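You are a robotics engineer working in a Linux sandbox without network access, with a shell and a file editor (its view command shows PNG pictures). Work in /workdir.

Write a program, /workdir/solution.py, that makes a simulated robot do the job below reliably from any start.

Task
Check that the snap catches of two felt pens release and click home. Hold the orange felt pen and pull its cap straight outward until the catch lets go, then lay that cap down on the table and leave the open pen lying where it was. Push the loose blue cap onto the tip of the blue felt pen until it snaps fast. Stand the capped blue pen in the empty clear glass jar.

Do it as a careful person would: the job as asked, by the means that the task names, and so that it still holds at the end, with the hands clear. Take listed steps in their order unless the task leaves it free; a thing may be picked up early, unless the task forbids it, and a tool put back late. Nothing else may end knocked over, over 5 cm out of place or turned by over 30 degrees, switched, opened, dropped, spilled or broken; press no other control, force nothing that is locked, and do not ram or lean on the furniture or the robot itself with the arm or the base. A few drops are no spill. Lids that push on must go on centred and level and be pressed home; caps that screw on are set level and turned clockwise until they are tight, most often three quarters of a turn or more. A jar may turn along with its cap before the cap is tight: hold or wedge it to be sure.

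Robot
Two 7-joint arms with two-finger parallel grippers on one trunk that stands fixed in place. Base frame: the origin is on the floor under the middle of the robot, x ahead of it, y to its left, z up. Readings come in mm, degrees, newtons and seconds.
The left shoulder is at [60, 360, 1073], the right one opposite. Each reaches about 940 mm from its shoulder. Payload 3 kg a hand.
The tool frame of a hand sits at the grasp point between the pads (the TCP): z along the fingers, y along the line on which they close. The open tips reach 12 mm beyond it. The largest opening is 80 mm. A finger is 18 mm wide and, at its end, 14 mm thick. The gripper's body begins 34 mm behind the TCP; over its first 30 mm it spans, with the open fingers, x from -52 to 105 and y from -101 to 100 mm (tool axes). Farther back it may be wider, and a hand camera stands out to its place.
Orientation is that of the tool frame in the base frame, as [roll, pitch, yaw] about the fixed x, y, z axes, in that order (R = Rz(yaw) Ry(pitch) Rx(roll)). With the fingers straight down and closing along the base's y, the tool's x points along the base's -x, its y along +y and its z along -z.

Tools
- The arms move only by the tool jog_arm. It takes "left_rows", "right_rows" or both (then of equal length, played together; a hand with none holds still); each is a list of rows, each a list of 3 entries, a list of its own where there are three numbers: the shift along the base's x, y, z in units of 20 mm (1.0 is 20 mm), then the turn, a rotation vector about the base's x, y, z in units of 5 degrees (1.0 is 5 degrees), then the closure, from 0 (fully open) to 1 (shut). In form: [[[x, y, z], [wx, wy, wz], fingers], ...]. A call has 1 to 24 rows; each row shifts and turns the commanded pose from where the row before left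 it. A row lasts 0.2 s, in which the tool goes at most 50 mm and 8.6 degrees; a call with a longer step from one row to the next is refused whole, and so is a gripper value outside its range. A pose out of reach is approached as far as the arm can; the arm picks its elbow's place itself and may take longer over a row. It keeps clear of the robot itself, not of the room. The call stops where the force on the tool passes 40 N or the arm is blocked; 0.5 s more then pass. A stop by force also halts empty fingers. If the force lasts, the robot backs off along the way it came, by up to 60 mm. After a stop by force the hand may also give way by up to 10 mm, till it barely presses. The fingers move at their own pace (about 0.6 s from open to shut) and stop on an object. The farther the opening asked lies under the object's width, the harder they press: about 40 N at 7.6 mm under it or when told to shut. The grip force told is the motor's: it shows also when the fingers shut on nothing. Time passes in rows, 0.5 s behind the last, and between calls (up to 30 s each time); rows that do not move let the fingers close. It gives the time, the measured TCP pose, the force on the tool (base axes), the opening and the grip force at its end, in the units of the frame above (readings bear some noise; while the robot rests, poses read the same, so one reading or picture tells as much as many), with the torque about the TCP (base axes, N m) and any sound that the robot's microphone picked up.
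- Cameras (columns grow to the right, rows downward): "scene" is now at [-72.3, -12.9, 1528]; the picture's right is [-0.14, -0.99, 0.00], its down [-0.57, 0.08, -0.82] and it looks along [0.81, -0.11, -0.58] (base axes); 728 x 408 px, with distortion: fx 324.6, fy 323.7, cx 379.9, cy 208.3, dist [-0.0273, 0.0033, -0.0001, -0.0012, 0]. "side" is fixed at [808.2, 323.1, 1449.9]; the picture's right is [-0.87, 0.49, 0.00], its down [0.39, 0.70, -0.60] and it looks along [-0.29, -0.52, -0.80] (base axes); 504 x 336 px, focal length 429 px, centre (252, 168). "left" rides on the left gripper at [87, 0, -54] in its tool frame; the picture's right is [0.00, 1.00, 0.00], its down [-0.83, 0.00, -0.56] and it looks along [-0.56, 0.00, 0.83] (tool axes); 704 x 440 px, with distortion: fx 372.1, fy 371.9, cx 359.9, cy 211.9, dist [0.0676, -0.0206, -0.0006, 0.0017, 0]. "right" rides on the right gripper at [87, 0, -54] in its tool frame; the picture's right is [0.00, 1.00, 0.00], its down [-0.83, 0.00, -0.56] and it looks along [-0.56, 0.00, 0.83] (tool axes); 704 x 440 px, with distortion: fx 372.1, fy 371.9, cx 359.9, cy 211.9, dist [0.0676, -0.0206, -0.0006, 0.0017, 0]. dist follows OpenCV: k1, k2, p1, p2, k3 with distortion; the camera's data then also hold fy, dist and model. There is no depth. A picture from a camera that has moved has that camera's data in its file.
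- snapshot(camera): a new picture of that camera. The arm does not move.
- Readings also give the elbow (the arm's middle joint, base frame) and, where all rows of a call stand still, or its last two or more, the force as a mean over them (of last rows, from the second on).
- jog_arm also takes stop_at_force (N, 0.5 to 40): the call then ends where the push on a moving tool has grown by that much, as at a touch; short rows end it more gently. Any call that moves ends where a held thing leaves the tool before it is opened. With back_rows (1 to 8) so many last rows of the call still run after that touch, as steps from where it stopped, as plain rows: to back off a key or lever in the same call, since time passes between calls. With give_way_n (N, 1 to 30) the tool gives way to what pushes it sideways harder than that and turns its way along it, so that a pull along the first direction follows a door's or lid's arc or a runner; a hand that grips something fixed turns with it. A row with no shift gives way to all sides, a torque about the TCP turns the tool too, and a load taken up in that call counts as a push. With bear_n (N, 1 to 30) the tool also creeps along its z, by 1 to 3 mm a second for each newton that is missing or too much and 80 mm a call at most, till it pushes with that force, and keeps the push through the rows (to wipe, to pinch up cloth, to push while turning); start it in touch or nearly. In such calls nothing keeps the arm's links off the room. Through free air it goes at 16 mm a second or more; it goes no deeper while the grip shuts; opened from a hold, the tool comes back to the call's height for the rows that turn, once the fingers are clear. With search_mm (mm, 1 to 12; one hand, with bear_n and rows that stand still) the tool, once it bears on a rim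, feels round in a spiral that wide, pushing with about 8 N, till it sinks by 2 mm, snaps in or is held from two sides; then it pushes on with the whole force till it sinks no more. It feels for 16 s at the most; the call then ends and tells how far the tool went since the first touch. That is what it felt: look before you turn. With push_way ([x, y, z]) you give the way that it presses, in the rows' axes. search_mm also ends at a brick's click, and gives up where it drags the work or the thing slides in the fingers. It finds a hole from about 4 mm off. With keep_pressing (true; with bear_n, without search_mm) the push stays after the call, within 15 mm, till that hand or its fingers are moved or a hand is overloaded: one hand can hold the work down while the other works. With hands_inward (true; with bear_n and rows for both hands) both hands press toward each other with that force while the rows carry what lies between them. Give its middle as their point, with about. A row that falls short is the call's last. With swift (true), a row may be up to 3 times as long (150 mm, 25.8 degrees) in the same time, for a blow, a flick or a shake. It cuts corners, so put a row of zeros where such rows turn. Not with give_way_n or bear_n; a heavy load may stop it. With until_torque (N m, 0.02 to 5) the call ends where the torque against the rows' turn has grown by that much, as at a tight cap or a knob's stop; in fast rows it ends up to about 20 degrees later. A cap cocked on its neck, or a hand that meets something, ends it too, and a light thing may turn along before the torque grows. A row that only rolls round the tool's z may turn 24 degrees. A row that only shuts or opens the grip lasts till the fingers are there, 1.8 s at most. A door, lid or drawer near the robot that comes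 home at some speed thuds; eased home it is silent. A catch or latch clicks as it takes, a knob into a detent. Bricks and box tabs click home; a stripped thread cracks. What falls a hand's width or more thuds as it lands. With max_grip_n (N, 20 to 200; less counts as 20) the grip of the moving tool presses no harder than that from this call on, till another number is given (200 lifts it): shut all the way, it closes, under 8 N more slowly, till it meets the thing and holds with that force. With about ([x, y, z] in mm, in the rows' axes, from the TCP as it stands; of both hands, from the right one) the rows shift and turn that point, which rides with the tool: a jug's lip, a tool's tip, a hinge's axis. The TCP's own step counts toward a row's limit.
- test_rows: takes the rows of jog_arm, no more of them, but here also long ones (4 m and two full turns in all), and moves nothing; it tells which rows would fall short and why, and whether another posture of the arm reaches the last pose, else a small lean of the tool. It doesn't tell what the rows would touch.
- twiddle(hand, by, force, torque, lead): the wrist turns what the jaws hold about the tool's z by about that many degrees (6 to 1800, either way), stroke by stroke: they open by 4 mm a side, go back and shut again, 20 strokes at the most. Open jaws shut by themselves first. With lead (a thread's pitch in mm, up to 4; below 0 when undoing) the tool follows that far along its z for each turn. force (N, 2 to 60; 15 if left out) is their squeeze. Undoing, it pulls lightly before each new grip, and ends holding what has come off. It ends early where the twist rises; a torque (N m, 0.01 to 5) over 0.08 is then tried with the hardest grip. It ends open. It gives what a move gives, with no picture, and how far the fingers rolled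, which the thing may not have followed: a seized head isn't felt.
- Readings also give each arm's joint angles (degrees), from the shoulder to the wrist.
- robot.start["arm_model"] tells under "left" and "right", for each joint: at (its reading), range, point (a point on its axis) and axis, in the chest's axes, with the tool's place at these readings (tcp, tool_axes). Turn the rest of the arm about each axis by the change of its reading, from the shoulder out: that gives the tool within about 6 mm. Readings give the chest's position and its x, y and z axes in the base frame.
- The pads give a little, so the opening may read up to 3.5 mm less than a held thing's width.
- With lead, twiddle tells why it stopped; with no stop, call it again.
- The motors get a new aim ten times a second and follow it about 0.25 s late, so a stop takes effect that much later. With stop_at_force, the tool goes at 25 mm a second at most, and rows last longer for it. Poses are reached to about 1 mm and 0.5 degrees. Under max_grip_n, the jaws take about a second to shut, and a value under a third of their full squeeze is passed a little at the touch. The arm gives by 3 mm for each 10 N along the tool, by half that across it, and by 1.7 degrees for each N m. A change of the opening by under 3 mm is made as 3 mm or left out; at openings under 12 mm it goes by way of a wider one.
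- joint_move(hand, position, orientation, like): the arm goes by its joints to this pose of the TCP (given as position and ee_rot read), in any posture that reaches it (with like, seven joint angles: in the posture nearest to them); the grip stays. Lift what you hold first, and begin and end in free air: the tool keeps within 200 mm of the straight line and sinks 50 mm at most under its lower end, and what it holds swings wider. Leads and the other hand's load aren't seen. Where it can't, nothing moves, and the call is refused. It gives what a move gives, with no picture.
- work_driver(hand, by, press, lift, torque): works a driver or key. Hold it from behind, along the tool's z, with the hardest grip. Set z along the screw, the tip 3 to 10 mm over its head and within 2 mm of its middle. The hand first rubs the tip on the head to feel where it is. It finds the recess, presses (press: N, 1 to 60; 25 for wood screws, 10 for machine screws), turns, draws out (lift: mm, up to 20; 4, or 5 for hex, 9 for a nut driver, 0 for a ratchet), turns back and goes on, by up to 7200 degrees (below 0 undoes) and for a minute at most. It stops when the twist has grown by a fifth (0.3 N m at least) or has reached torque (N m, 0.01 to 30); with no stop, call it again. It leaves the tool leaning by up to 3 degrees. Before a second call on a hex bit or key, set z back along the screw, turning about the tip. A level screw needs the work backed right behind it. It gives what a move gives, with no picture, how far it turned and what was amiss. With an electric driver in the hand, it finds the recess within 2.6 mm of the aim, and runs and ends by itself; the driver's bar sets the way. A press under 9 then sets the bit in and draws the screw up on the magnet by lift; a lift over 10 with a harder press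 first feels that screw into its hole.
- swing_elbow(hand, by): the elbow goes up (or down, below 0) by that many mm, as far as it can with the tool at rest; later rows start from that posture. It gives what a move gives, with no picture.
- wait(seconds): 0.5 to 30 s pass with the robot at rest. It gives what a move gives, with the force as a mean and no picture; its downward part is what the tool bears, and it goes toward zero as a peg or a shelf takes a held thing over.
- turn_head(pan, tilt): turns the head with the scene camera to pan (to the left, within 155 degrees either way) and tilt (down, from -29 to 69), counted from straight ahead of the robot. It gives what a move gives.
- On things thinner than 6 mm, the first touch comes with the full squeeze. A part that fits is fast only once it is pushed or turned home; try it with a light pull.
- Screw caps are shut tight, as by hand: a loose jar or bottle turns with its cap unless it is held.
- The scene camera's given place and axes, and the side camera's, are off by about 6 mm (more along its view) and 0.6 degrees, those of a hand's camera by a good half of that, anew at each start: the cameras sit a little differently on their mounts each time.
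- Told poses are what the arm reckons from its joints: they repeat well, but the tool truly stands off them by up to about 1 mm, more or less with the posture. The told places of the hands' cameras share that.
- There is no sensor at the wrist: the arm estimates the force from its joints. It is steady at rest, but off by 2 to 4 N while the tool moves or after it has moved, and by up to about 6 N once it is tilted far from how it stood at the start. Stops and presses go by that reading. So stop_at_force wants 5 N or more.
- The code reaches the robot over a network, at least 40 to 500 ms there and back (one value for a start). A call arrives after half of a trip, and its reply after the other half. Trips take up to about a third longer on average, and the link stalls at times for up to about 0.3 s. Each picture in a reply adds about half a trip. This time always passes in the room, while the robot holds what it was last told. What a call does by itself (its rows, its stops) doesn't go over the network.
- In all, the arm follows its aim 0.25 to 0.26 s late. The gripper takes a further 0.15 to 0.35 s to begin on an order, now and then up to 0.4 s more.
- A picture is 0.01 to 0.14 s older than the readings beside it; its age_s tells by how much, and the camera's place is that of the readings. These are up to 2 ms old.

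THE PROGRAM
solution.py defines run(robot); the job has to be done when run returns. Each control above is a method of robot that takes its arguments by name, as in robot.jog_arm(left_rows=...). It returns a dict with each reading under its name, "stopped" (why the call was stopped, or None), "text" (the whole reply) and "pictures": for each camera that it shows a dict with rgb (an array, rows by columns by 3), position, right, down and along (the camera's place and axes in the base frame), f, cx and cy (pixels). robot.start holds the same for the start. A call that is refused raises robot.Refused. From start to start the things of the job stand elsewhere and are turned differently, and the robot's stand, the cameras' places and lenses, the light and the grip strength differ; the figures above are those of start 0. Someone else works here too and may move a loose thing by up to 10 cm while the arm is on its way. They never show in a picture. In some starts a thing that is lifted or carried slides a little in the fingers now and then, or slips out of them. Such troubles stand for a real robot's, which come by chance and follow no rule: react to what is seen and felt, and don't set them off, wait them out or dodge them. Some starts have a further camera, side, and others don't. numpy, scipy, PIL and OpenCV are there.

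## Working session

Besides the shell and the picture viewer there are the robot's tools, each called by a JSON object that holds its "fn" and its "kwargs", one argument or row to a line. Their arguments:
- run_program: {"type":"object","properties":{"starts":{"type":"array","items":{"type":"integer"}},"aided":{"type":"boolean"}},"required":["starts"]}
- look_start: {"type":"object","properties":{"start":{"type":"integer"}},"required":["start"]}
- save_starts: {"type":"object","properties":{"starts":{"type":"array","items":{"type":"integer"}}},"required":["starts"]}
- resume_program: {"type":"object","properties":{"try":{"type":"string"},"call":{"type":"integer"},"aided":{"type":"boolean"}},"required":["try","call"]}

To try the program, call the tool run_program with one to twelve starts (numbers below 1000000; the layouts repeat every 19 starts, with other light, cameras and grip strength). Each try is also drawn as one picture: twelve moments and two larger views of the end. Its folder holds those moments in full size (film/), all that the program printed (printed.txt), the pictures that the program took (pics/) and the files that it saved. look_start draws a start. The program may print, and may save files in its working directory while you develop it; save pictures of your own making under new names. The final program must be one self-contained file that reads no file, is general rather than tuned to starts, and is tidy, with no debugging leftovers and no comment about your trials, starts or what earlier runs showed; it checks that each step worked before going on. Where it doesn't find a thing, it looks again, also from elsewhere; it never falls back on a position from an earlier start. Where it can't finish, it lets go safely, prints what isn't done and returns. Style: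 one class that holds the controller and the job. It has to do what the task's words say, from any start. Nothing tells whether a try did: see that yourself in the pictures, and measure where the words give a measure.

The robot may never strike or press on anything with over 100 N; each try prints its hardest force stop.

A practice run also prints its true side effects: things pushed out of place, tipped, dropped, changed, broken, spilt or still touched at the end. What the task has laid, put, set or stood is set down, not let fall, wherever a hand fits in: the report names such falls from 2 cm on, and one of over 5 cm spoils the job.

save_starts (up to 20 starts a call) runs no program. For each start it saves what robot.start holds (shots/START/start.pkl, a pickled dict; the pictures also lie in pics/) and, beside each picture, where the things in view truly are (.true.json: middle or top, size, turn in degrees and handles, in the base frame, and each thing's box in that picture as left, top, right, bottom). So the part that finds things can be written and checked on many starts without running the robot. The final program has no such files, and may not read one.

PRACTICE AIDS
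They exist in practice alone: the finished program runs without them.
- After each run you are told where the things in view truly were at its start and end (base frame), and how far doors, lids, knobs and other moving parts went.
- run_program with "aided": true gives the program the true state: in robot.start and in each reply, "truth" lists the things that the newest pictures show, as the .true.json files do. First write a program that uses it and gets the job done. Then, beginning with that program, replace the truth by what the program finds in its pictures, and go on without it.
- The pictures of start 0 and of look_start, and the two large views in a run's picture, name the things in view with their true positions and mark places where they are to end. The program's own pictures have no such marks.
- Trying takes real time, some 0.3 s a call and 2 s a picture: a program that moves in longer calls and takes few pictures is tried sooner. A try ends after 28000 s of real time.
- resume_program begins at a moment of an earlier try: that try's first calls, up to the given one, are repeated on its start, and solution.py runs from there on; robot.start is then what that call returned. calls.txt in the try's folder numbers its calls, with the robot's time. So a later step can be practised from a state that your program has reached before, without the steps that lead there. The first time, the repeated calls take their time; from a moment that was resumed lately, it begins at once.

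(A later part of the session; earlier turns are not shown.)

```bash
cd /workdir; ls; wc -l src/*; cat build.sh; cat src/a_head.py src/b_init.py
```

```text
base.py
build.sh
c1.py
clean.py
d1.py
d2.py
d3.py
ds.py
e_gone.py
e_jar.py
e_load.py
e_there.py
ed1.py
exp.py
f1.py
f2.py
f3.py
lk.py
m.png
m1.png
m2.png
m3.png
mock.py
mont.py
moved.py
o1.txt
o2.txt
ov.py
pics
post.py
q1.py
runs
shots
show.py
solution.py
src
src_v1
src_v2
src_v3
start0
sub.py
summ.py
t1.py
t2.py
t3.py
t4.py
t5.py
tab.py
v0.py
v1.py
  195 src/a_head.py
   80 src/b_init.py
  336 src/c_see.py
  211 src/d_move.py
  380 src/e_hands.py
  226 src/f_job.py
   64 src/z_dev.py
 1492 total
#!/bin/bash
cd /workdir
cat src/a_head.py src/b_init.py src/c_see.py src/d_move.py src/e_hands.py src/f_job.py > clean.py
if [ "$1" = dev ]; then cat clean.py src/z_dev.py > solution.py; else cp clean.py solution.py; fi
python3 -c "import solution" && wc -l solution.py
"""Uncap the orange felt pen, cap the blue one and stand it in the glass jar.

Lengths are in mm, angles in degrees, forces in N. A pose is a 4 x 4 matrix. The frame of a
pen or cap lies where the cap's mouth meets the barrel, with z toward the tip and the cap's
closed end. The jar's frame lies on the table under its middle. A step that fails raises
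RuntimeError; the job then frees the hands, looks again and goes on from what it finds.
"""
import contextlib
import itertools
from types import SimpleNamespace

import cv2
import numpy as np
from scipy.ndimage import map_coordinates, minimum_filter
from scipy.spatial.transform import Rotation

UP = np.array([0.0, 0.0, 1.0])
FINGERS_DOWN = np.diag([-1.0, 1.0, -1.0])
HANDS = ("left", "right")
OTHER = {"left": "right", "right": "left"}
SIDE = {"left": 1.0, "right": -1.0}

# The arm: the wrist's offsets from the TCP and its greatest usable distance from the shoulder.
WRIST_BACK, WRIST_OFFSET, WRIST_REACH = 207.0, 88.0, 705.0
# The pose of a hand's camera in the tool frame.
MOUNT = np.array([[0.0, -0.8271, -0.5621, 86.6],
                  [1.0, 0.0, 0.0, 0.0],
                  [0.0, -0.5621, 0.8271, -53.0],
                  [0.0, 0.0, 0.0, 1.0]])

# The hand as boxes (low corner, high corner) in the tool frame; a finger's y counts from its pad.
CAMERA_BOX = ((72, -17, -86), (106, 17, -48))
BODY_BOXES = (((-19, -102, -64), (19, 102, -34)), ((-27, -102, -100), (27, 102, -64)),
              ((-53, -17, -80), (-19, 17, -41)), ((19, -6, -100), (72, 6, -70)),
              ((-62, -62, -250), (62, 62, -102)))
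FINGER_BOXES = (((-10.5, 8, -34), (10.5, 27, -6)), ((-8.5, 0, -6), (8.5, 14.5, 12)))
# Light-to-dark edges of a finger: from, to, the way to the dark side, number of samples.
FINGER_EDGES = (((8.8, 9.35, -4.5), (8.8, 9.35, 6), (0, -1, 0), 6),
                ((7, 8.55, -6), (-8, 8.55, -6), (0, -1, 0), 6),
                ((8.8, 14.25, -4.5), (8.8, 14.25, 6), (0, 1, 0), 3),
                ((8.8, 11.5, 9.05), (8.8, 12.8, 9.05), (0, 0, 1), 2),
                ((8.8, 7, -6.1), (8.8, 1, -6.1), (0, 0, 1), 4))
READY_OPENING = 38.0

# Stretches of each shape along its axis: from, to, radius at both ends, whether it is coloured.
BARREL = ((-95.5, -88, 5.7, 7, False), (-88, -74, 7, 7, False), (-74, -62.5, 7, 7, True),
          (-62.5, 0, 7, 7, False))
TIP = ((0, 9, 5.9, 5.9, True), (9, 21.5, 5.9, 2.6, True), (21.5, 32, 2.6, 1, True))
CAP = ((0, 39, 7.9, 7.9, True),)
SHAPES = {"open": BARREL + TIP, "capped": BARREL + CAP, "cap": CAP}
# Places on the axis at which a shape's colours are compared with their surroundings.
PROBES = {"open": (-88, -80, -68, -56, -42, -26, -7, 5, 12),
          "capped": (-88, -80, -68, -56, -42, -26, -7, 7, 19, 31),
          "cap": (6, 15, 24, 33)}
PEN_END, TIP_END, CAP_LENGTH = -95.5, 32.0, 39.0
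JAR_OUTER, JAR_INNER, JAR_HEIGHT, JAR_FLOOR = 36.0, 32.0, 85.0, 4.0

# Ways to hold a thing: places on its axis, the best of them, leans and the best lean.
# Lean 0 takes it from the side, lean 90 end-on from the cap's closed end.
HOLDS = {"barrel": (range(-82, -11, 7), -44, range(-30, 31, 10), 0),
         "side": ((15, 19, 23, 27), 21, range(-20, 31, 10), 0),
         "side, mouth in view": ((19, 23, 27), 23, range(-20, 31, 10), 10),
         "end": ((28,), 28, range(40, 91, 10), 90)}
HOPELESS = 30.0
# Ways round things: back along the fingers, up over the higher end, out to the hand's own side.
DETOURS = ((0, None, 0), (0, 0, 0), (60, None, 0), (0, 60, 0), (60, 60, 0), (0, 0, 120), (60, 60, 120),
           (0, 140, 0), (120, 140, 0), (120, 140, 200))
TOUCH, PRESS_LIMIT = 7.0, 33.0
SETBACKS = 16

# Where the hands look from: ahead of the middle of the work, to their side, up, and tipped back.
VANTAGES = ((-110, 130, 260, 0), (-70, -60, 280, 0), (0, 200, 300, 0), (-150, 280, 300, 20),
            (-120, -170, 300, 15), (-40, 330, 340, 10), (-260, 100, 300, 20))
TONES = {"blue": 0, "orange": 1, "white": 2}
TABLE_HEIGHTS = (600.0, 880.0)
HOLLOW = 0.87  # a cap's mouth is darker than this share of its rim's brightness
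GRID = 4  # pixels between the rays of a picture's coarse grid


def unit(vectors):
    return vectors / np.maximum(np.linalg.norm(vectors, axis=-1, keepdims=True), 1e-9)


def across(vectors, axes):
    """The part of each vector that is square to its unit axis."""
    return vectors - np.sum(vectors * axes, axis=-1, keepdims=True) * axes


def turn(axis, degrees):
    """Rotation matrices about one axis, shaped like the angles."""
    vectors = np.multiply.outer(np.asarray(degrees, float), np.asarray(axis, float))
    matrices = Rotation.from_rotvec(vectors.reshape(-1, 3), degrees=True).as_matrix()
    return matrices.reshape(vectors.shape + (3,))


def swing(start, end):
    """The smallest rotation that takes one unit vector to another."""
    normal = np.cross(start, end)
    return turn(unit(normal), np.degrees(np.arctan2(np.linalg.norm(normal), start @ end)))


def pose_of(rotation=np.eye(3), position=(0.0, 0.0, 0.0)):
    poses = np.zeros(np.broadcast_shapes(np.shape(rotation)[:-2], np.shape(position)[:-1]) + (4, 4))
    poses[..., :3, :3], poses[..., :3, 3], poses[..., 3, 3] = rotation, position, 1.0
    return poses


def shifted(poses, shift):
    return pose_of(poses[..., :3, :3], poses[..., :3, 3] + shift)


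def along(distance):
    """The pose that lies so far along z."""
    return pose_of(position=np.multiply.outer(distance, UP))


def carry(poses, points):
    """Points of a frame, as seen from the frame that the poses are given in."""
    return np.atleast_2d(points) @ np.swapaxes(poses[..., :3, :3], -1, -2) + poses[..., None, :3, 3]


def lying(position, heading):
    """The pose of a thing whose axis lies level, with x down."""
    return pose_of(turn(UP, heading) @ turn((0, 1, 0), 90), position)


def reversed_cap(pose):
    """The pose of a lying cap with its ends swapped."""
    return pose @ along(CAP_LENGTH) @ pose_of(turn((1, 0, 0), 180))


def combinations(*values):
    return np.array(list(itertools.product(*values)), float).T


def outward(limit, step):
    """Evenly spaced values around zero, the smallest first."""
    return sorted(range(-limit, limit + 1, step), key=abs)


def leg(start, end):
    """The shift and the rotation vector that lead from one pose to another."""
    rotation = Rotation.from_matrix(end[:3, :3] @ start[:3, :3].T)
    return np.concatenate([end[:3, 3] - start[:3, 3], rotation.as_rotvec(degrees=True)])


def blend(start, end, long_way):
    """Poses from one to another: z swings the short way while the tool rolls about it."""
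    tilt = Rotation.from_matrix(swing(start[:3, 2], end[:3, 2])).as_rotvec(degrees=True)
    rest = (turn(tilt, 1.0) @ start[:3, :3]).T @ end[:3, :3]
    roll = np.degrees(np.arctan2(rest[1, 0], rest[0, 0]))
    roll -= np.copysign(360, roll) * long_way
    shares = np.linspace(0, 1, int(max(abs(roll), np.linalg.norm(tilt)) / 39) + 2)
    return pose_of(turn(tilt, shares) @ start[:3, :3] @ turn(UP, roll * shares),
                   start[:3, 3] + np.outer(shares, end[:3, 3] - start[:3, 3]))


def follow(pose, legs):
    """Closely spaced poses along legs."""
    poses = [pose]
    for shift, twist in np.reshape(legs, (-1, 2, 3)):
        count = int(max(np.linalg.norm(shift) / 12, np.linalg.norm(twist) / 5)) + 1
        shares = np.linspace(0, 1, count + 1)[1:]
        poses.extend(pose_of(turn(twist, shares) @ poses[-1][:3, :3],
                             poses[-1][:3, 3] + np.outer(shares, shift)))
    return np.array(poses)


def sphere_gap(poses, boxes, spheres):
    """The least gap between boxes that ride on each pose and fixed spheres."""
    local, gaps = carry(np.linalg.inv(poses), spheres[:, :3]), np.inf
    for low, high in boxes:
        outside = np.maximum(np.maximum(low - local, local - high), 0)
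        distances = np.linalg.norm(outside, axis=-1) - spheres[:, 3]
        gaps = np.minimum(gaps, distances.min(axis=-1, initial=np.inf))
    return gaps


def box_gap(poses, boxes, fixed):
    """A lower bound of the gap between boxes that ride on each pose and fixed boxes."""
    own = np.swapaxes(poses[..., :3, :3], -1, -2)
    crossed = unit(np.cross(np.eye(3)[:, None], own[..., None, :, :])).reshape(own.shape[:-2] + (9, 3))
    axes = np.swapaxes(np.concatenate([np.broadcast_to(np.eye(3), own.shape), own, crossed], -2), -1, -2)
    centres = carry(poses, boxes.mean(axis=1)) @ axes
    extents = (boxes[:, 1] - boxes[:, 0]) / 2 @ np.abs(own @ axes)
    gaps = np.inf
    for low, high in fixed:
        apart = np.abs(centres - ((high + low) / 2 @ axes)[..., None, :]) - extents
        apart -= ((high - low) / 2 @ np.abs(axes))[..., None, :]
        gaps = np.minimum(gaps, apart.max(axis=-1).min(axis=-1))
    return gaps


class PenJob:
    """Controller for the two arms and the job that they do."""

    def __init__(self, robot):
        self.robot = robot
        self.pose, self.reading, self.sounds = {}, None, ""
        self.note(robot.start)
        chest = pose_of(np.transpose(robot.start["chest axes"]), robot.start["chest position"])
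        self.shoulder = {hand: carry(chest, robot.start["arm_model"][hand]["point"][1])[0]
                         for hand in HANDS}
        self.closure = {hand: max(0.0, 1 - self.opening(hand) / 80) for hand in HANDS}
        self.stuck, self.dead_ends = None, []
        self.mount = dict.fromkeys(HANDS, MOUNT)
        self.load = dict.fromkeys(HANDS)
        self.random = np.random.default_rng(0)
        self.table = min(self.pose[hand][2, 3] for hand in HANDS) - 150
        self.middle = self.home = None
        self.views, self.far_end = [], HOLLOW
        self.things = {
            name: SimpleNamespace(name=name, colour=colour, shape=shape, pose=None, hold=None,
                                  found=False, placed=False)
            for name, colour, shape in (("jar", "white", "jar"),
                                        ("orange pen", "orange", "capped"), ("blue pen", "blue", "open"),
                                        ("orange cap", "orange", "cap"), ("blue cap", "blue", "cap"))}

    # ------------------------------------------------------------------ what is known

    def note(self, reading):
        self.reading = reading
        self.sounds += str(reading.get("heard") or "")
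        for hand in HANDS:
            rotation = Rotation.from_euler("xyz", reading[f"{hand}_ee_rot"], degrees=True)
            self.pose[hand] = pose_of(rotation.as_matrix(), reading[f"{hand}_position"])

    def opening(self, hand):
        return self.reading[f"{hand}_opening"]

    def felt(self, hand):
        """The force that the other hand puts on this one, from both arms' readings."""
        return np.subtract(self.reading[f"{hand}_contact_force"],
                           self.reading[f"{OTHER[hand]}_contact_force"]) / 2

    def holder(self, thing):
        return next((hand for hand in HANDS if self.load[hand] is thing), None)

    def held_pose(self, hand):
        return self.pose[hand] @ np.linalg.inv(self.load[hand].hold)

    def unite(self, pen, cap, keeper):
        """Takes note that a cap is on its pen; the hand on one of the two, the keeper, has both."""
        hand = self.holder(keeper) or self.holder(pen) or self.holder(cap)
        if hand:
            pen.hold = self.load[hand].hold
        pen.shape, self.load = "capped", {each: pen if each == hand else None for each in HANDS}

    def resting(self):
        """The things that are neither in a hand nor part of a capped pen."""
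        return [thing for thing in self.things.values() if not self.holder(thing)
                and (thing.shape != "cap" or self.things[f"{thing.colour} pen"].shape == "open")]

    @staticmethod
    def boxes(opening):
        """The hand's boxes: the camera first, the two fingertips last."""
        fingers = [np.sort((np.array(box) + (0, opening / 2, 0)) * (1, side, 1), axis=0)
                   for box in FINGER_BOXES for side in (1, -1)]
        return np.array([CAMERA_BOX, *BODY_BOXES, *fingers], float)

    def spheres(self, thing, pose):
        """A thing as spheres: x, y, z and radius."""
        if thing.shape == "jar":
            ring = turn(UP, np.arange(0, 360, 10))[..., 0] * (JAR_OUTER - 2)
            points = np.vstack([ring + height * UP for height in (8, 33, 58, JAR_HEIGHT - 2)])
            return np.column_stack([carry(pose, points), np.full(len(points), 2.5)])
        stretches = SHAPES[thing.shape]
        places = np.arange(stretches[0][0] + 5, stretches[-1][1] - 2, 6.0)
        return np.column_stack([carry(pose, np.outer(places, UP)), self.radius(thing.shape, places)[0]])

    def cargo(self, hand):
        """The spheres of what a hand holds, in its tool frame."""
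        thing = self.load[hand]
        return self.spheres(thing, np.linalg.inv(thing.hold)) if thing else np.empty((0, 4))
```

```bash
cd /workdir; cat src/e_hands.py
```

```text
    # ------------------------------------------------------------------ keeping track of things

    def find_table(self):
        """Sweeps the hands over their reach till a pen shows; its size tells the table's height."""
        height = max(self.pose[hand][2, 3] for hand in HANDS) + 40
        for stop in (None, (430, 170, 25), (620, 170, 10), (430, 430, 25), (620, 430, 10)):
            views = []
            for hand in HANDS:
                if stop:
                    self.go_near(hand, np.array([stop[0], SIDE[hand] * stop[1], height]), stop[2])
                self.calibrate(hand, self.look(hand))
                views.append(self.look(hand))
            for pen in (self.things["orange pen"], self.things["blue pen"]):
                score, pose = self.detect(views, pen, np.arange(*TABLE_HEIGHTS, 22.0), 30)
                if score > 0.75:
                    self.table = pose[2, 3] - 7
                    self.middle = carry(pose, -32 * UP)[0] - 7 * UP
                    self.middle[1] -= np.clip(self.middle[1], -150, 150)
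                    return
        raise RuntimeError("no felt pen is in sight")

    def survey(self, things):
        """Finds things on the table with the empty hands' cameras, from as many places as it takes."""
        hands = [hand for hand in HANDS if not self.load[hand]]
        if not hands:
            return
        if len(hands) == 1:
            self.make_way(OTHER[hands[0]], pose_of(position=self.middle))
        for thing in things:
            thing.found = thing.found and thing.shape == "jar"  # the jar stays in the arms' way
        self.views = []
        for number, (ahead, out, up, tip) in enumerate(VANTAGES):
            if out < 0 and len(hands) > 1:
                continue
            for hand in sorted(hands, key=lambda each: SIDE[each] * self.pose[each][1, 3]):
                offset = np.array([ahead, SIDE[hand] * out, up]) + self.random.uniform(-15, 15, 3)
                self.go_near(hand, self.middle + offset, tip)
                self.views.append(self.look(hand))
            things = [thing for thing in things if not self.search(thing, wary=number < 4)]
            if not things:
                return

    def search(self, thing, wary):
        """Looks for a thing in the newest pictures. If wary, a cap has to show from two sides."""
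        views = self.views[-4:]
        if thing.name == "blue pen" and thing.shape == "capped" and self.things["jar"].found:
            thing.placed = thing.found = self.stands_in_jar(views, thing)
            if thing.placed:
                return True
        score, pose = self.detect(views, thing, [self.table], 4)
        if score < 0.62:
            return False
        if thing.shape == "cap":
            sights = np.array([unit(view.eye - pose[:3, 3]) for view in views
                               if self.likeness(view, thing, pose)[1] > 0.3])
            if wary and (sights @ sights.T).min() > 0.97:
                return False
            if thing.pose is not None and abs(pose[2, 2]) < 0.5 and pose[:3, 2] @ thing.pose[:3, 2] < 0:
                pose = reversed_cap(pose)
        thing.pose, thing.found = self.settle(views, thing, pose, 4)[0], True
        return True

    def is_there(self, view, thing):
        """Whether a picture shows a thing about where it is thought to rest; updates its pose."""
        slack = 1.5 if thing.shape in ("cap", "jar") else 5.0
        nearby = shifted(thing.pose, combinations(outward(18, 3), outward(18, 3), [0]).T)
        for pose in nearby[[0, np.argmax(np.prod(self.likeness(view, thing, nearby), axis=0))]]:
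            pose, _ = self.settle([view], thing, pose, slack, reach=9)
            pose, _ = self.settle([view], thing, pose, slack / 2)
            thing.found = self.rating([view], thing, pose, 0.16) > (0.55 if thing.shape == "cap" else 0.35)
            if thing.found:
                thing.pose = pose
                break
        return thing.found

    def confirm(self, hand, thing):
        """Looks closely at a thing on the table; returns the view."""
        view = self.look(hand)
        if not self.is_there(view, thing):
            raise RuntimeError(f"the {thing.name} is not where it was")
        if thing.shape != "cap":
            self.table = self.middle[2] = thing.pose[2, 3] - (7.7 if thing.shape == "capped" else 7.0)
            for other in self.resting():
                if other.found and other is not thing and other.pose[2, 3] < self.table + 30:
                    other.pose[2, 3] = self.table + 7.5 * (abs(other.pose[2, 2]) < 0.5)
        return view

    def track(self, view, thing, poses, penalties, spread, pivot):
        """The fit that starts from the first of some poses, unless a likely other is clearly better."""
        scores = np.prod(self.likeness(view, thing, poses), axis=0)
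        likeliest = np.argsort(penalties - scores / max(scores.max(), 1e-6))[:4]
        best, bar = (poses[0], 0.0), 0.3
        for index in (0, *likeliest):
            pose, _ = self.refine([view], thing, poses[index], spread, 5.0, pivot)
            pose, support = self.refine([view], thing, pose, np.divide(spread, 2), 1.0, pivot)
            if support - penalties[index] > bar:
                best, bar = (pose, support), support - penalties[index] + 0.04
        return best

    def inspect_load(self, hand, view=None):
        """Measures how a thing sits in the fingers, where it may have slid or swung."""
        thing = self.load[hand]
        x, z, swung = combinations(outward(18, 3), outward(9, 3) + [12, 15, 18, 21], outward(30, 6))
        slips = pose_of(turn((0, 1, 0), swung), np.column_stack([x, 0 * x, z]))
        view = view or self.look(hand)
        pose, support = self.track(view, thing, self.pose[hand] @ slips @ np.linalg.inv(thing.hold),
                                   np.hypot(x, z) / 150 + np.abs(swung) / 100, (4, 0.6, 4, 0.6, 4),
                                   thing.hold[2, 3])
        thing.hold = np.linalg.inv(pose) @ self.pose[hand]
        return support

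    def sight(self, hand, view):
        """Where this hand's camera sees the other hand's load; the arms' own reckonings differ."""
        thing = self.load[OTHER[hand]]
        shifts = combinations(*[outward(12, 3)] * 3).T
        pose, support = self.track(view, thing, shifted(self.held_pose(OTHER[hand]), shifts),
                                   np.linalg.norm(shifts, axis=1) / 100, (4, 4, 4, 1, 1), 0.0)
        if support < 0.4:
            raise RuntimeError(f"the {hand} hand's camera can't make out the {thing.name}")
        return pose

    # ------------------------------------------------------------------ taking and leaving things

    @staticmethod
    def holds(*kinds):
        """Tool poses in a thing's frame, closing along its y, and their costs; later kinds cost more."""
        holds, costs = [], []
        for rank, kind in enumerate(kinds):
            places, best_place, leans, best_lean = HOLDS[kind]
            place, lean, flip = combinations(places, leans, (180, 0))
            sine, cosine = np.abs(np.sin(np.radians(lean))), np.cos(np.radians(lean))
            depth, ease = (2 + 0 * lean, 45) if kind == "end" else (12 - (5.2 - 8.5 * sine) / cosine, 14)
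            holds.append(along(place) @ pose_of(turn((0, 1, 0), lean + 90) @ turn(UP, flip))
                         @ along(-depth))
            poor_view = {"barrel": flip == 0, "side": 0, "side, mouth in view": HOPELESS * (flip != 0),
                         "end": (flip != 0) * (np.maximum(80 - lean, 0) / 8) ** 2}[kind]
            costs.append(((place - best_place) / 20) ** 2 + ((lean - best_lean) / ease) ** 2
                         + poor_view + 8 * rank)
        return np.concatenate(holds), np.concatenate(costs)

    def errand_costs(self, hand, holds, goals):
        """What it costs to bring a thing, held in each way, to the best of some poses."""
        if goals is None:
            return np.zeros(len(holds))
        tools = goals[0] @ holds[:, None]
        costs = self.strain(hand, tools) + goals[1]
        chosen = np.arange(len(holds))[:, None], np.argsort(costs, axis=1)[:, :3000 // len(holds)]
        costs = costs[chosen] + self.tightness(self.room(hand, tools[chosen], READY_OPENING))
        return np.minimum(costs.min(axis=1), HOPELESS)

    def capping_costs(self, holds):
        """How tight it is for the other hand to push a cap on a pen that is held in each way."""
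        ends, costs = self.holds("end")
        tools = pose_of(turn(UP, np.arange(0, 360, 30))) @ ends[np.argmin(costs)]
        gaps = box_gap(np.linalg.inv(holds)[..., None, :, :] @ tools, self.boxes(16), self.boxes(16))
        return np.minimum(self.tightness(gaps.max(axis=-1) - 5), HOPELESS)

    def choices(self, hand, thing, kinds, rolls, goals, limit=HOPELESS):
        """Holds of some kinds at each roll about the thing's axis: holds, tool poses and costs."""
        holds, costs = self.holds(*kinds)
        costs += np.minimum(self.errand_costs(hand, holds, goals), limit)
        if thing.name == "blue pen" and kinds[0] == "barrel":
            costs += self.capping_costs(holds)
        tools = pose_of(turn(UP, rolls))[:, None] @ holds
        return np.tile(holds, (len(rolls), 1, 1)), tools.reshape(-1, 4, 4), np.tile(costs, len(rolls))

    def grasps(self, hand, thing, goals=None):
        """The choices for taking a thing off the table."""
        if not thing.found:
            raise RuntimeError(f"the {thing.name} was not found")
        kinds, rolls = {"cap": ["side"], "capped": ["barrel", "side"], "open": ["barrel"]}[thing.shape], [0]
        if abs(thing.pose[2, 2]) > 0.5:
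            kinds, rolls = ["end"], np.arange(0, 360, 15)
        elif thing.name == "blue cap":
            kinds = ["side, mouth in view"]
        holds, tools, costs = self.choices(hand, thing, kinds, rolls, goals)
        paths = (thing.pose @ tools)[:, None] @ along([-100.0, -45.0, -20.0, 0.0])
        return holds, tools, costs + self.path_costs(hand, paths, self.room)

    def grasp_cost(self, hand, thing, goals=None):
        if self.holder(thing):
            return 0.0 if self.load[hand] is thing else np.inf
        if self.load[hand]:
            return np.inf
        failures = self.dead_ends.count((hand, f"to the {thing.name}"))
        return self.grasps(hand, thing, goals)[2].min() + 15 * failures

    def pick(self, hand, thing, goals=None):
        self.set_fingers(hand, READY_OPENING)
        for heights in ([-100.0, -45.0, 0.0], [-45.0, 0.0]):
            holds, tools, costs = self.grasps(hand, thing, goals)
            paths = (thing.pose @ tools)[:, None] @ along(heights)
            detour = np.abs(paths[:, 0, :3, :3] - self.pose[hand][:3, :3]).max(axis=(1, 2))
            self.make_way(OTHER[hand], paths[np.argmin(costs), 0])
            best = self.travel(hand, paths, costs + 0.5 * detour, f"to the {thing.name}")
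            view = self.confirm(hand, thing)
        if thing.name == "blue cap" and abs(thing.pose[2, 2]) < 0.5:
            self.check_mouth(view, thing)
        self.seize(hand, thing, thing.pose @ tools[best])
        if thing.name == "orange pen" and self.home is None:
            self.home = thing.pose
        thing.hold, self.load[hand], self.far_end = holds[best], thing, HOLLOW
        self.shift(hand, 45 * UP, pace=15)
        self.inspect_load(hand)
        if np.linalg.norm(leg(holds[best], thing.hold)[:3]) > 9:
            self.lower(hand, thing.pose)
            raise RuntimeError(f"the {thing.name} slid in the {hand} hand")

    def seize(self, hand, thing, pose):
        """Closes in on a thing with care and shuts the fingers on it."""
        self.move(hand, pose @ along(-33.0))
        if self.move(hand, pose, pace=4, stop_at_force=TOUCH + 2):
            if np.linalg.norm(self.pose[hand][:3, 3] - pose[:3, 3]) > 5:
                raise RuntimeError(f"the {hand} hand met something short of the {thing.name}")
            self.shift(hand, -1.2 * pose[:3, 2])
        for opening in (22.0, 0.0):  # in two stages, so that the pads meet the thing softly
            self.set_fingers(hand, opening)
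        if not 9 < self.opening(hand) < 20:
            raise RuntimeError(f"the {hand} hand missed the {thing.name}")

    def let_go(self, hand, distance=60.0):
        self.load[hand] = None
        self.set_fingers(hand, READY_OPENING)
        self.move(hand, self.pose[hand] @ along(-distance), pace=15)

    def approach(self, hand, goals, heights):
        """Carries a load to above the best of some poses; returns that pose."""
        thing, (poses, costs) = self.load[hand], goals
        tools = poses @ thing.hold
        paths = shifted(tools[:, None], np.outer(heights, UP))
        costs = costs + self.path_costs(hand, paths, self.room)
        self.make_way(OTHER[hand], tools[np.argmin(costs)])
        return poses[self.travel(hand, paths, costs, f"to set the {thing.name} down")]

    def lower(self, hand, pose):
        """Lowers a load till it is felt to stand at a pose, and lets it go."""
        thing = self.load[hand]
        goal = pose @ thing.hold
        touched = (self.move(hand, shifted(goal, 7 * UP), pace=4, stop_at_force=TOUCH)
                   or self.move(hand, shifted(goal, -16 * UP), pace=1.2, stop_at_force=TOUCH))
        if not touched or self.pose[hand][2, 3] > goal[2, 3] + 7:
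            self.shift(hand, 30 * UP, pace=10)
            raise RuntimeError(f"the {thing.name} did not come to rest at the right height")
        thing.pose, thing.found = pose, True
        self.let_go(hand)

    def put_down(self, hand, goals):
        thing = self.load[hand]
        pose = self.approach(hand, goals, (45.0, 20.0, 0.0))
        self.inspect_load(hand)
        self.move(hand, shifted(pose @ thing.hold, 30 * UP))
        self.lower(hand, pose)
        self.confirm(hand, thing)

    def free_spots(self, thing, anchor):
        """Poses in which a thing would rest on bare table near a point, with their costs."""
        x, y, heading = combinations(outward(60, 20), outward(160, 20), range(0, 360, 30))
        points = np.column_stack([anchor[0] + x, anchor[1] + y, np.full(len(x), self.table)])
        first, last = SHAPES[thing.shape][0][0], SHAPES[thing.shape][-1][1]
        flat = lying(points + 7.5 * UP, heading) @ along(-(first + last) / 2)
        patches = carry(flat, combinations([7.5], (-20, 0, 20), np.linspace(first - 20, last + 20, 7)).T)
        clutter = np.ones(len(flat))
        for view in self.views:
            rows, columns, seen = self.locate(view, patches)
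            shade = view.tones[TONES["white"], rows, columns]
            hue = view.tones[TONES["orange"], rows, columns] / view.level[rows, columns]
            odd = ((np.abs(shade - np.median(shade, axis=1, keepdims=True)) > 30)
                   | (np.abs(hue - np.median(hue)) > 0.11))
            clutter = np.minimum(clutter, (odd | ~seen).mean(axis=1))
        costs = np.hypot(x / 40, y / 80) + 20 * clutter
        pen = self.things["orange pen"]
        if self.home is not None and thing is not pen:
            reserved = self.spheres(pen, self.home)[::2, :2]
            costs[np.linalg.norm(patches[..., None, :2] - reserved, axis=-1).min(axis=(1, 2)) < 22] = np.inf
        if thing.shape != "cap":
            return flat, costs
        return np.concatenate([flat, pose_of(turn(UP, heading), points)]), np.concatenate([costs, costs + 8])

    # ------------------------------------------------------------------ working with both hands

    def meet(self, hand, paths, costs, also=None):
        """Presents a hand's load to the other hand and brings that one to the start of a path.

        paths: for each choice, the other tool's poses in the frame of the load. also: poses in that
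        frame that only have to be clear of the first hand. Returns the index of the choice.
        """
        thing, other = self.load[hand], OTHER[hand]
        opening = self.opening(other) if self.load[other] else READY_OPENING
        every = paths if also is None else np.concatenate([paths, also], axis=1)
        costs = costs + self.tightness(self.apart(other, np.linalg.inv(thing.hold) @ every,
                                                  opening).min(axis=1) + 3)
        choices = np.argsort(costs)[:120]
        station = self.middle + (-10, 0, 130)
        samples = self.random.normal(size=(1500, 6)) * (50, 70, 20, 30, 30, 90)
        for spread in (0.35, 0.15, 0.0):
            tilt = Rotation.from_rotvec(samples[:, 3:] * (1, 1, 0), degrees=True).as_matrix()
            poses = pose_of(tilt @ turn(UP, samples[:, 5]) @ FINGERS_DOWN) @ np.linalg.inv(thing.hold)
            poses[:, :3, 3] = station + samples[:, :3]
            partner = self.strain(other, poses[:, None, None] @ paths[choices][:, [0, -1]]).max(axis=-1)
            partner += costs[choices]
            totals = (partner.min(axis=1) + self.strain(hand, poses @ thing.hold)
                      + np.sum((samples[:, :3] / (70, 110, 35)) ** 2, axis=1))
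            keep = np.argsort(totals)[:150]
            poses, totals, best = poses[keep], totals[keep], choices[partner.argmin(axis=1)[keep]]
            gaps = np.minimum(self.room(hand, poses @ thing.hold, READY_OPENING),
                              self.room(other, poses[:, None] @ paths[best], opening).min(axis=1))
            totals += self.tightness(gaps - 12)
            samples = np.repeat(samples[keep][np.argsort(totals)[:20]], 40, axis=0)
            samples += spread * self.random.normal(size=samples.shape) * (50, 70, 20, 30, 30, 60)
        self.make_way(other, poses[np.argmin(totals)] @ thing.hold)
        self.travel(hand, (poses @ thing.hold)[:, None], totals, "to meet the other")
        if not self.load[other]:
            self.set_fingers(other, READY_OPENING)
        paths = self.held_pose(hand) @ paths
        return self.travel(other, paths, costs + self.path_costs(other, paths, self.room),
                           f"to the {thing.name}")

    def join_hands(self, hand, kind, goals=None, pull=0.0):
        """The empty hand takes hold of what the given hand holds; returns its hold on that."""
        thing, other = self.load[hand], OTHER[hand]
        holds, tools, costs = self.choices(other, thing, [kind], np.arange(0, 360, 15), goals,
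                                           12.0 if pull else HOPELESS)
        paths = np.concatenate([tools[:, None] @ along([-55.0, -25.0, 0.0]),
                                (along(pull) @ tools)[:, None]], axis=1)
        parting = shifted(tools[:, None], np.outer((0,) if pull else (30, 60), thing.hold[:3, 2]))
        best = self.meet(hand, paths, costs, parting)
        planned = self.held_pose(hand)
        self.inspect_load(hand)
        if np.abs(leg(planned, self.held_pose(hand))).max() > 15:
            raise RuntimeError(f"the {thing.name} has shifted in the {hand} hand")
        self.move(other, self.sight(other, self.look(other)) @ tools[best] @ along(-35.0), pace=10)
        self.seize(other, thing, self.sight(other, self.look(other)) @ tools[best])
        return holds[best]

    def hand_over(self, thing, kind, goals=None):
        hand = self.holder(thing)
        thing.hold = self.join_hands(hand, kind, goals)
        self.load[OTHER[hand]] = thing
        self.let_go(hand)

    def regrip(self, pen, takers, goals=None):
        """Gives a pen a new hold in one of some hands, by way of the table if there is room on it."""
        hand, plans = self.holder(pen), []
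        poses, costs = self.free_spots(pen, self.middle)
        easiest = np.argsort(costs + self.strain(hand, poses @ pen.hold))[:700]
        poses, costs = poses[easiest], costs[easiest]
        for taker in takers:
            holds, _, hold_costs = self.choices(taker, pen, ["barrel"], [0], goals)
            best = np.argsort(hold_costs)[:16]
            paths = (poses[:, None] @ holds[best])[:, :, None]
            totals = (self.path_costs(taker, paths, self.room) + hold_costs[best]).min(axis=1)
            spots = poses, costs + totals - min(totals.min(), HOPELESS)
            if self.can_place(hand, pen.hold, spots):
                plans.append((totals.min(), taker, spots))
        if not plans:
            return self.hand_over(pen, "barrel", goals)
        _, taker, spots = min(plans, key=lambda plan: plan[0])
        self.put_down(hand, spots)
        return self.pick(taker, pen, goals)

    def unload(self, hand):
        """Lays what a hand holds on a free part of the table."""
        thing = self.load[hand]
        spots = self.free_spots(thing, self.middle)
        if thing.shape == "capped" and not self.can_place(hand, thing.hold, spots):
            self.hand_over(thing, "barrel", spots)
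        self.put_down(self.holder(thing), spots)

    def fetch(self, thing, goals=None, hands=HANDS):
        """Takes a thing up with the hand that suits best, unless it is held; returns that hand."""
        if not self.holder(thing):
            costs = {hand: self.grasp_cost(hand, thing, goals) for hand in hands if not self.load[hand]}
            if not costs:
                raise RuntimeError(f"no hand is free for the {thing.name}")
            self.pick(min(costs, key=costs.get), thing, goals)
        return self.holder(thing)

    def can_place(self, hand, holds, goals):
        return self.errand_costs(hand, np.reshape(holds, (-1, 4, 4)), goals).min() < HOPELESS
```

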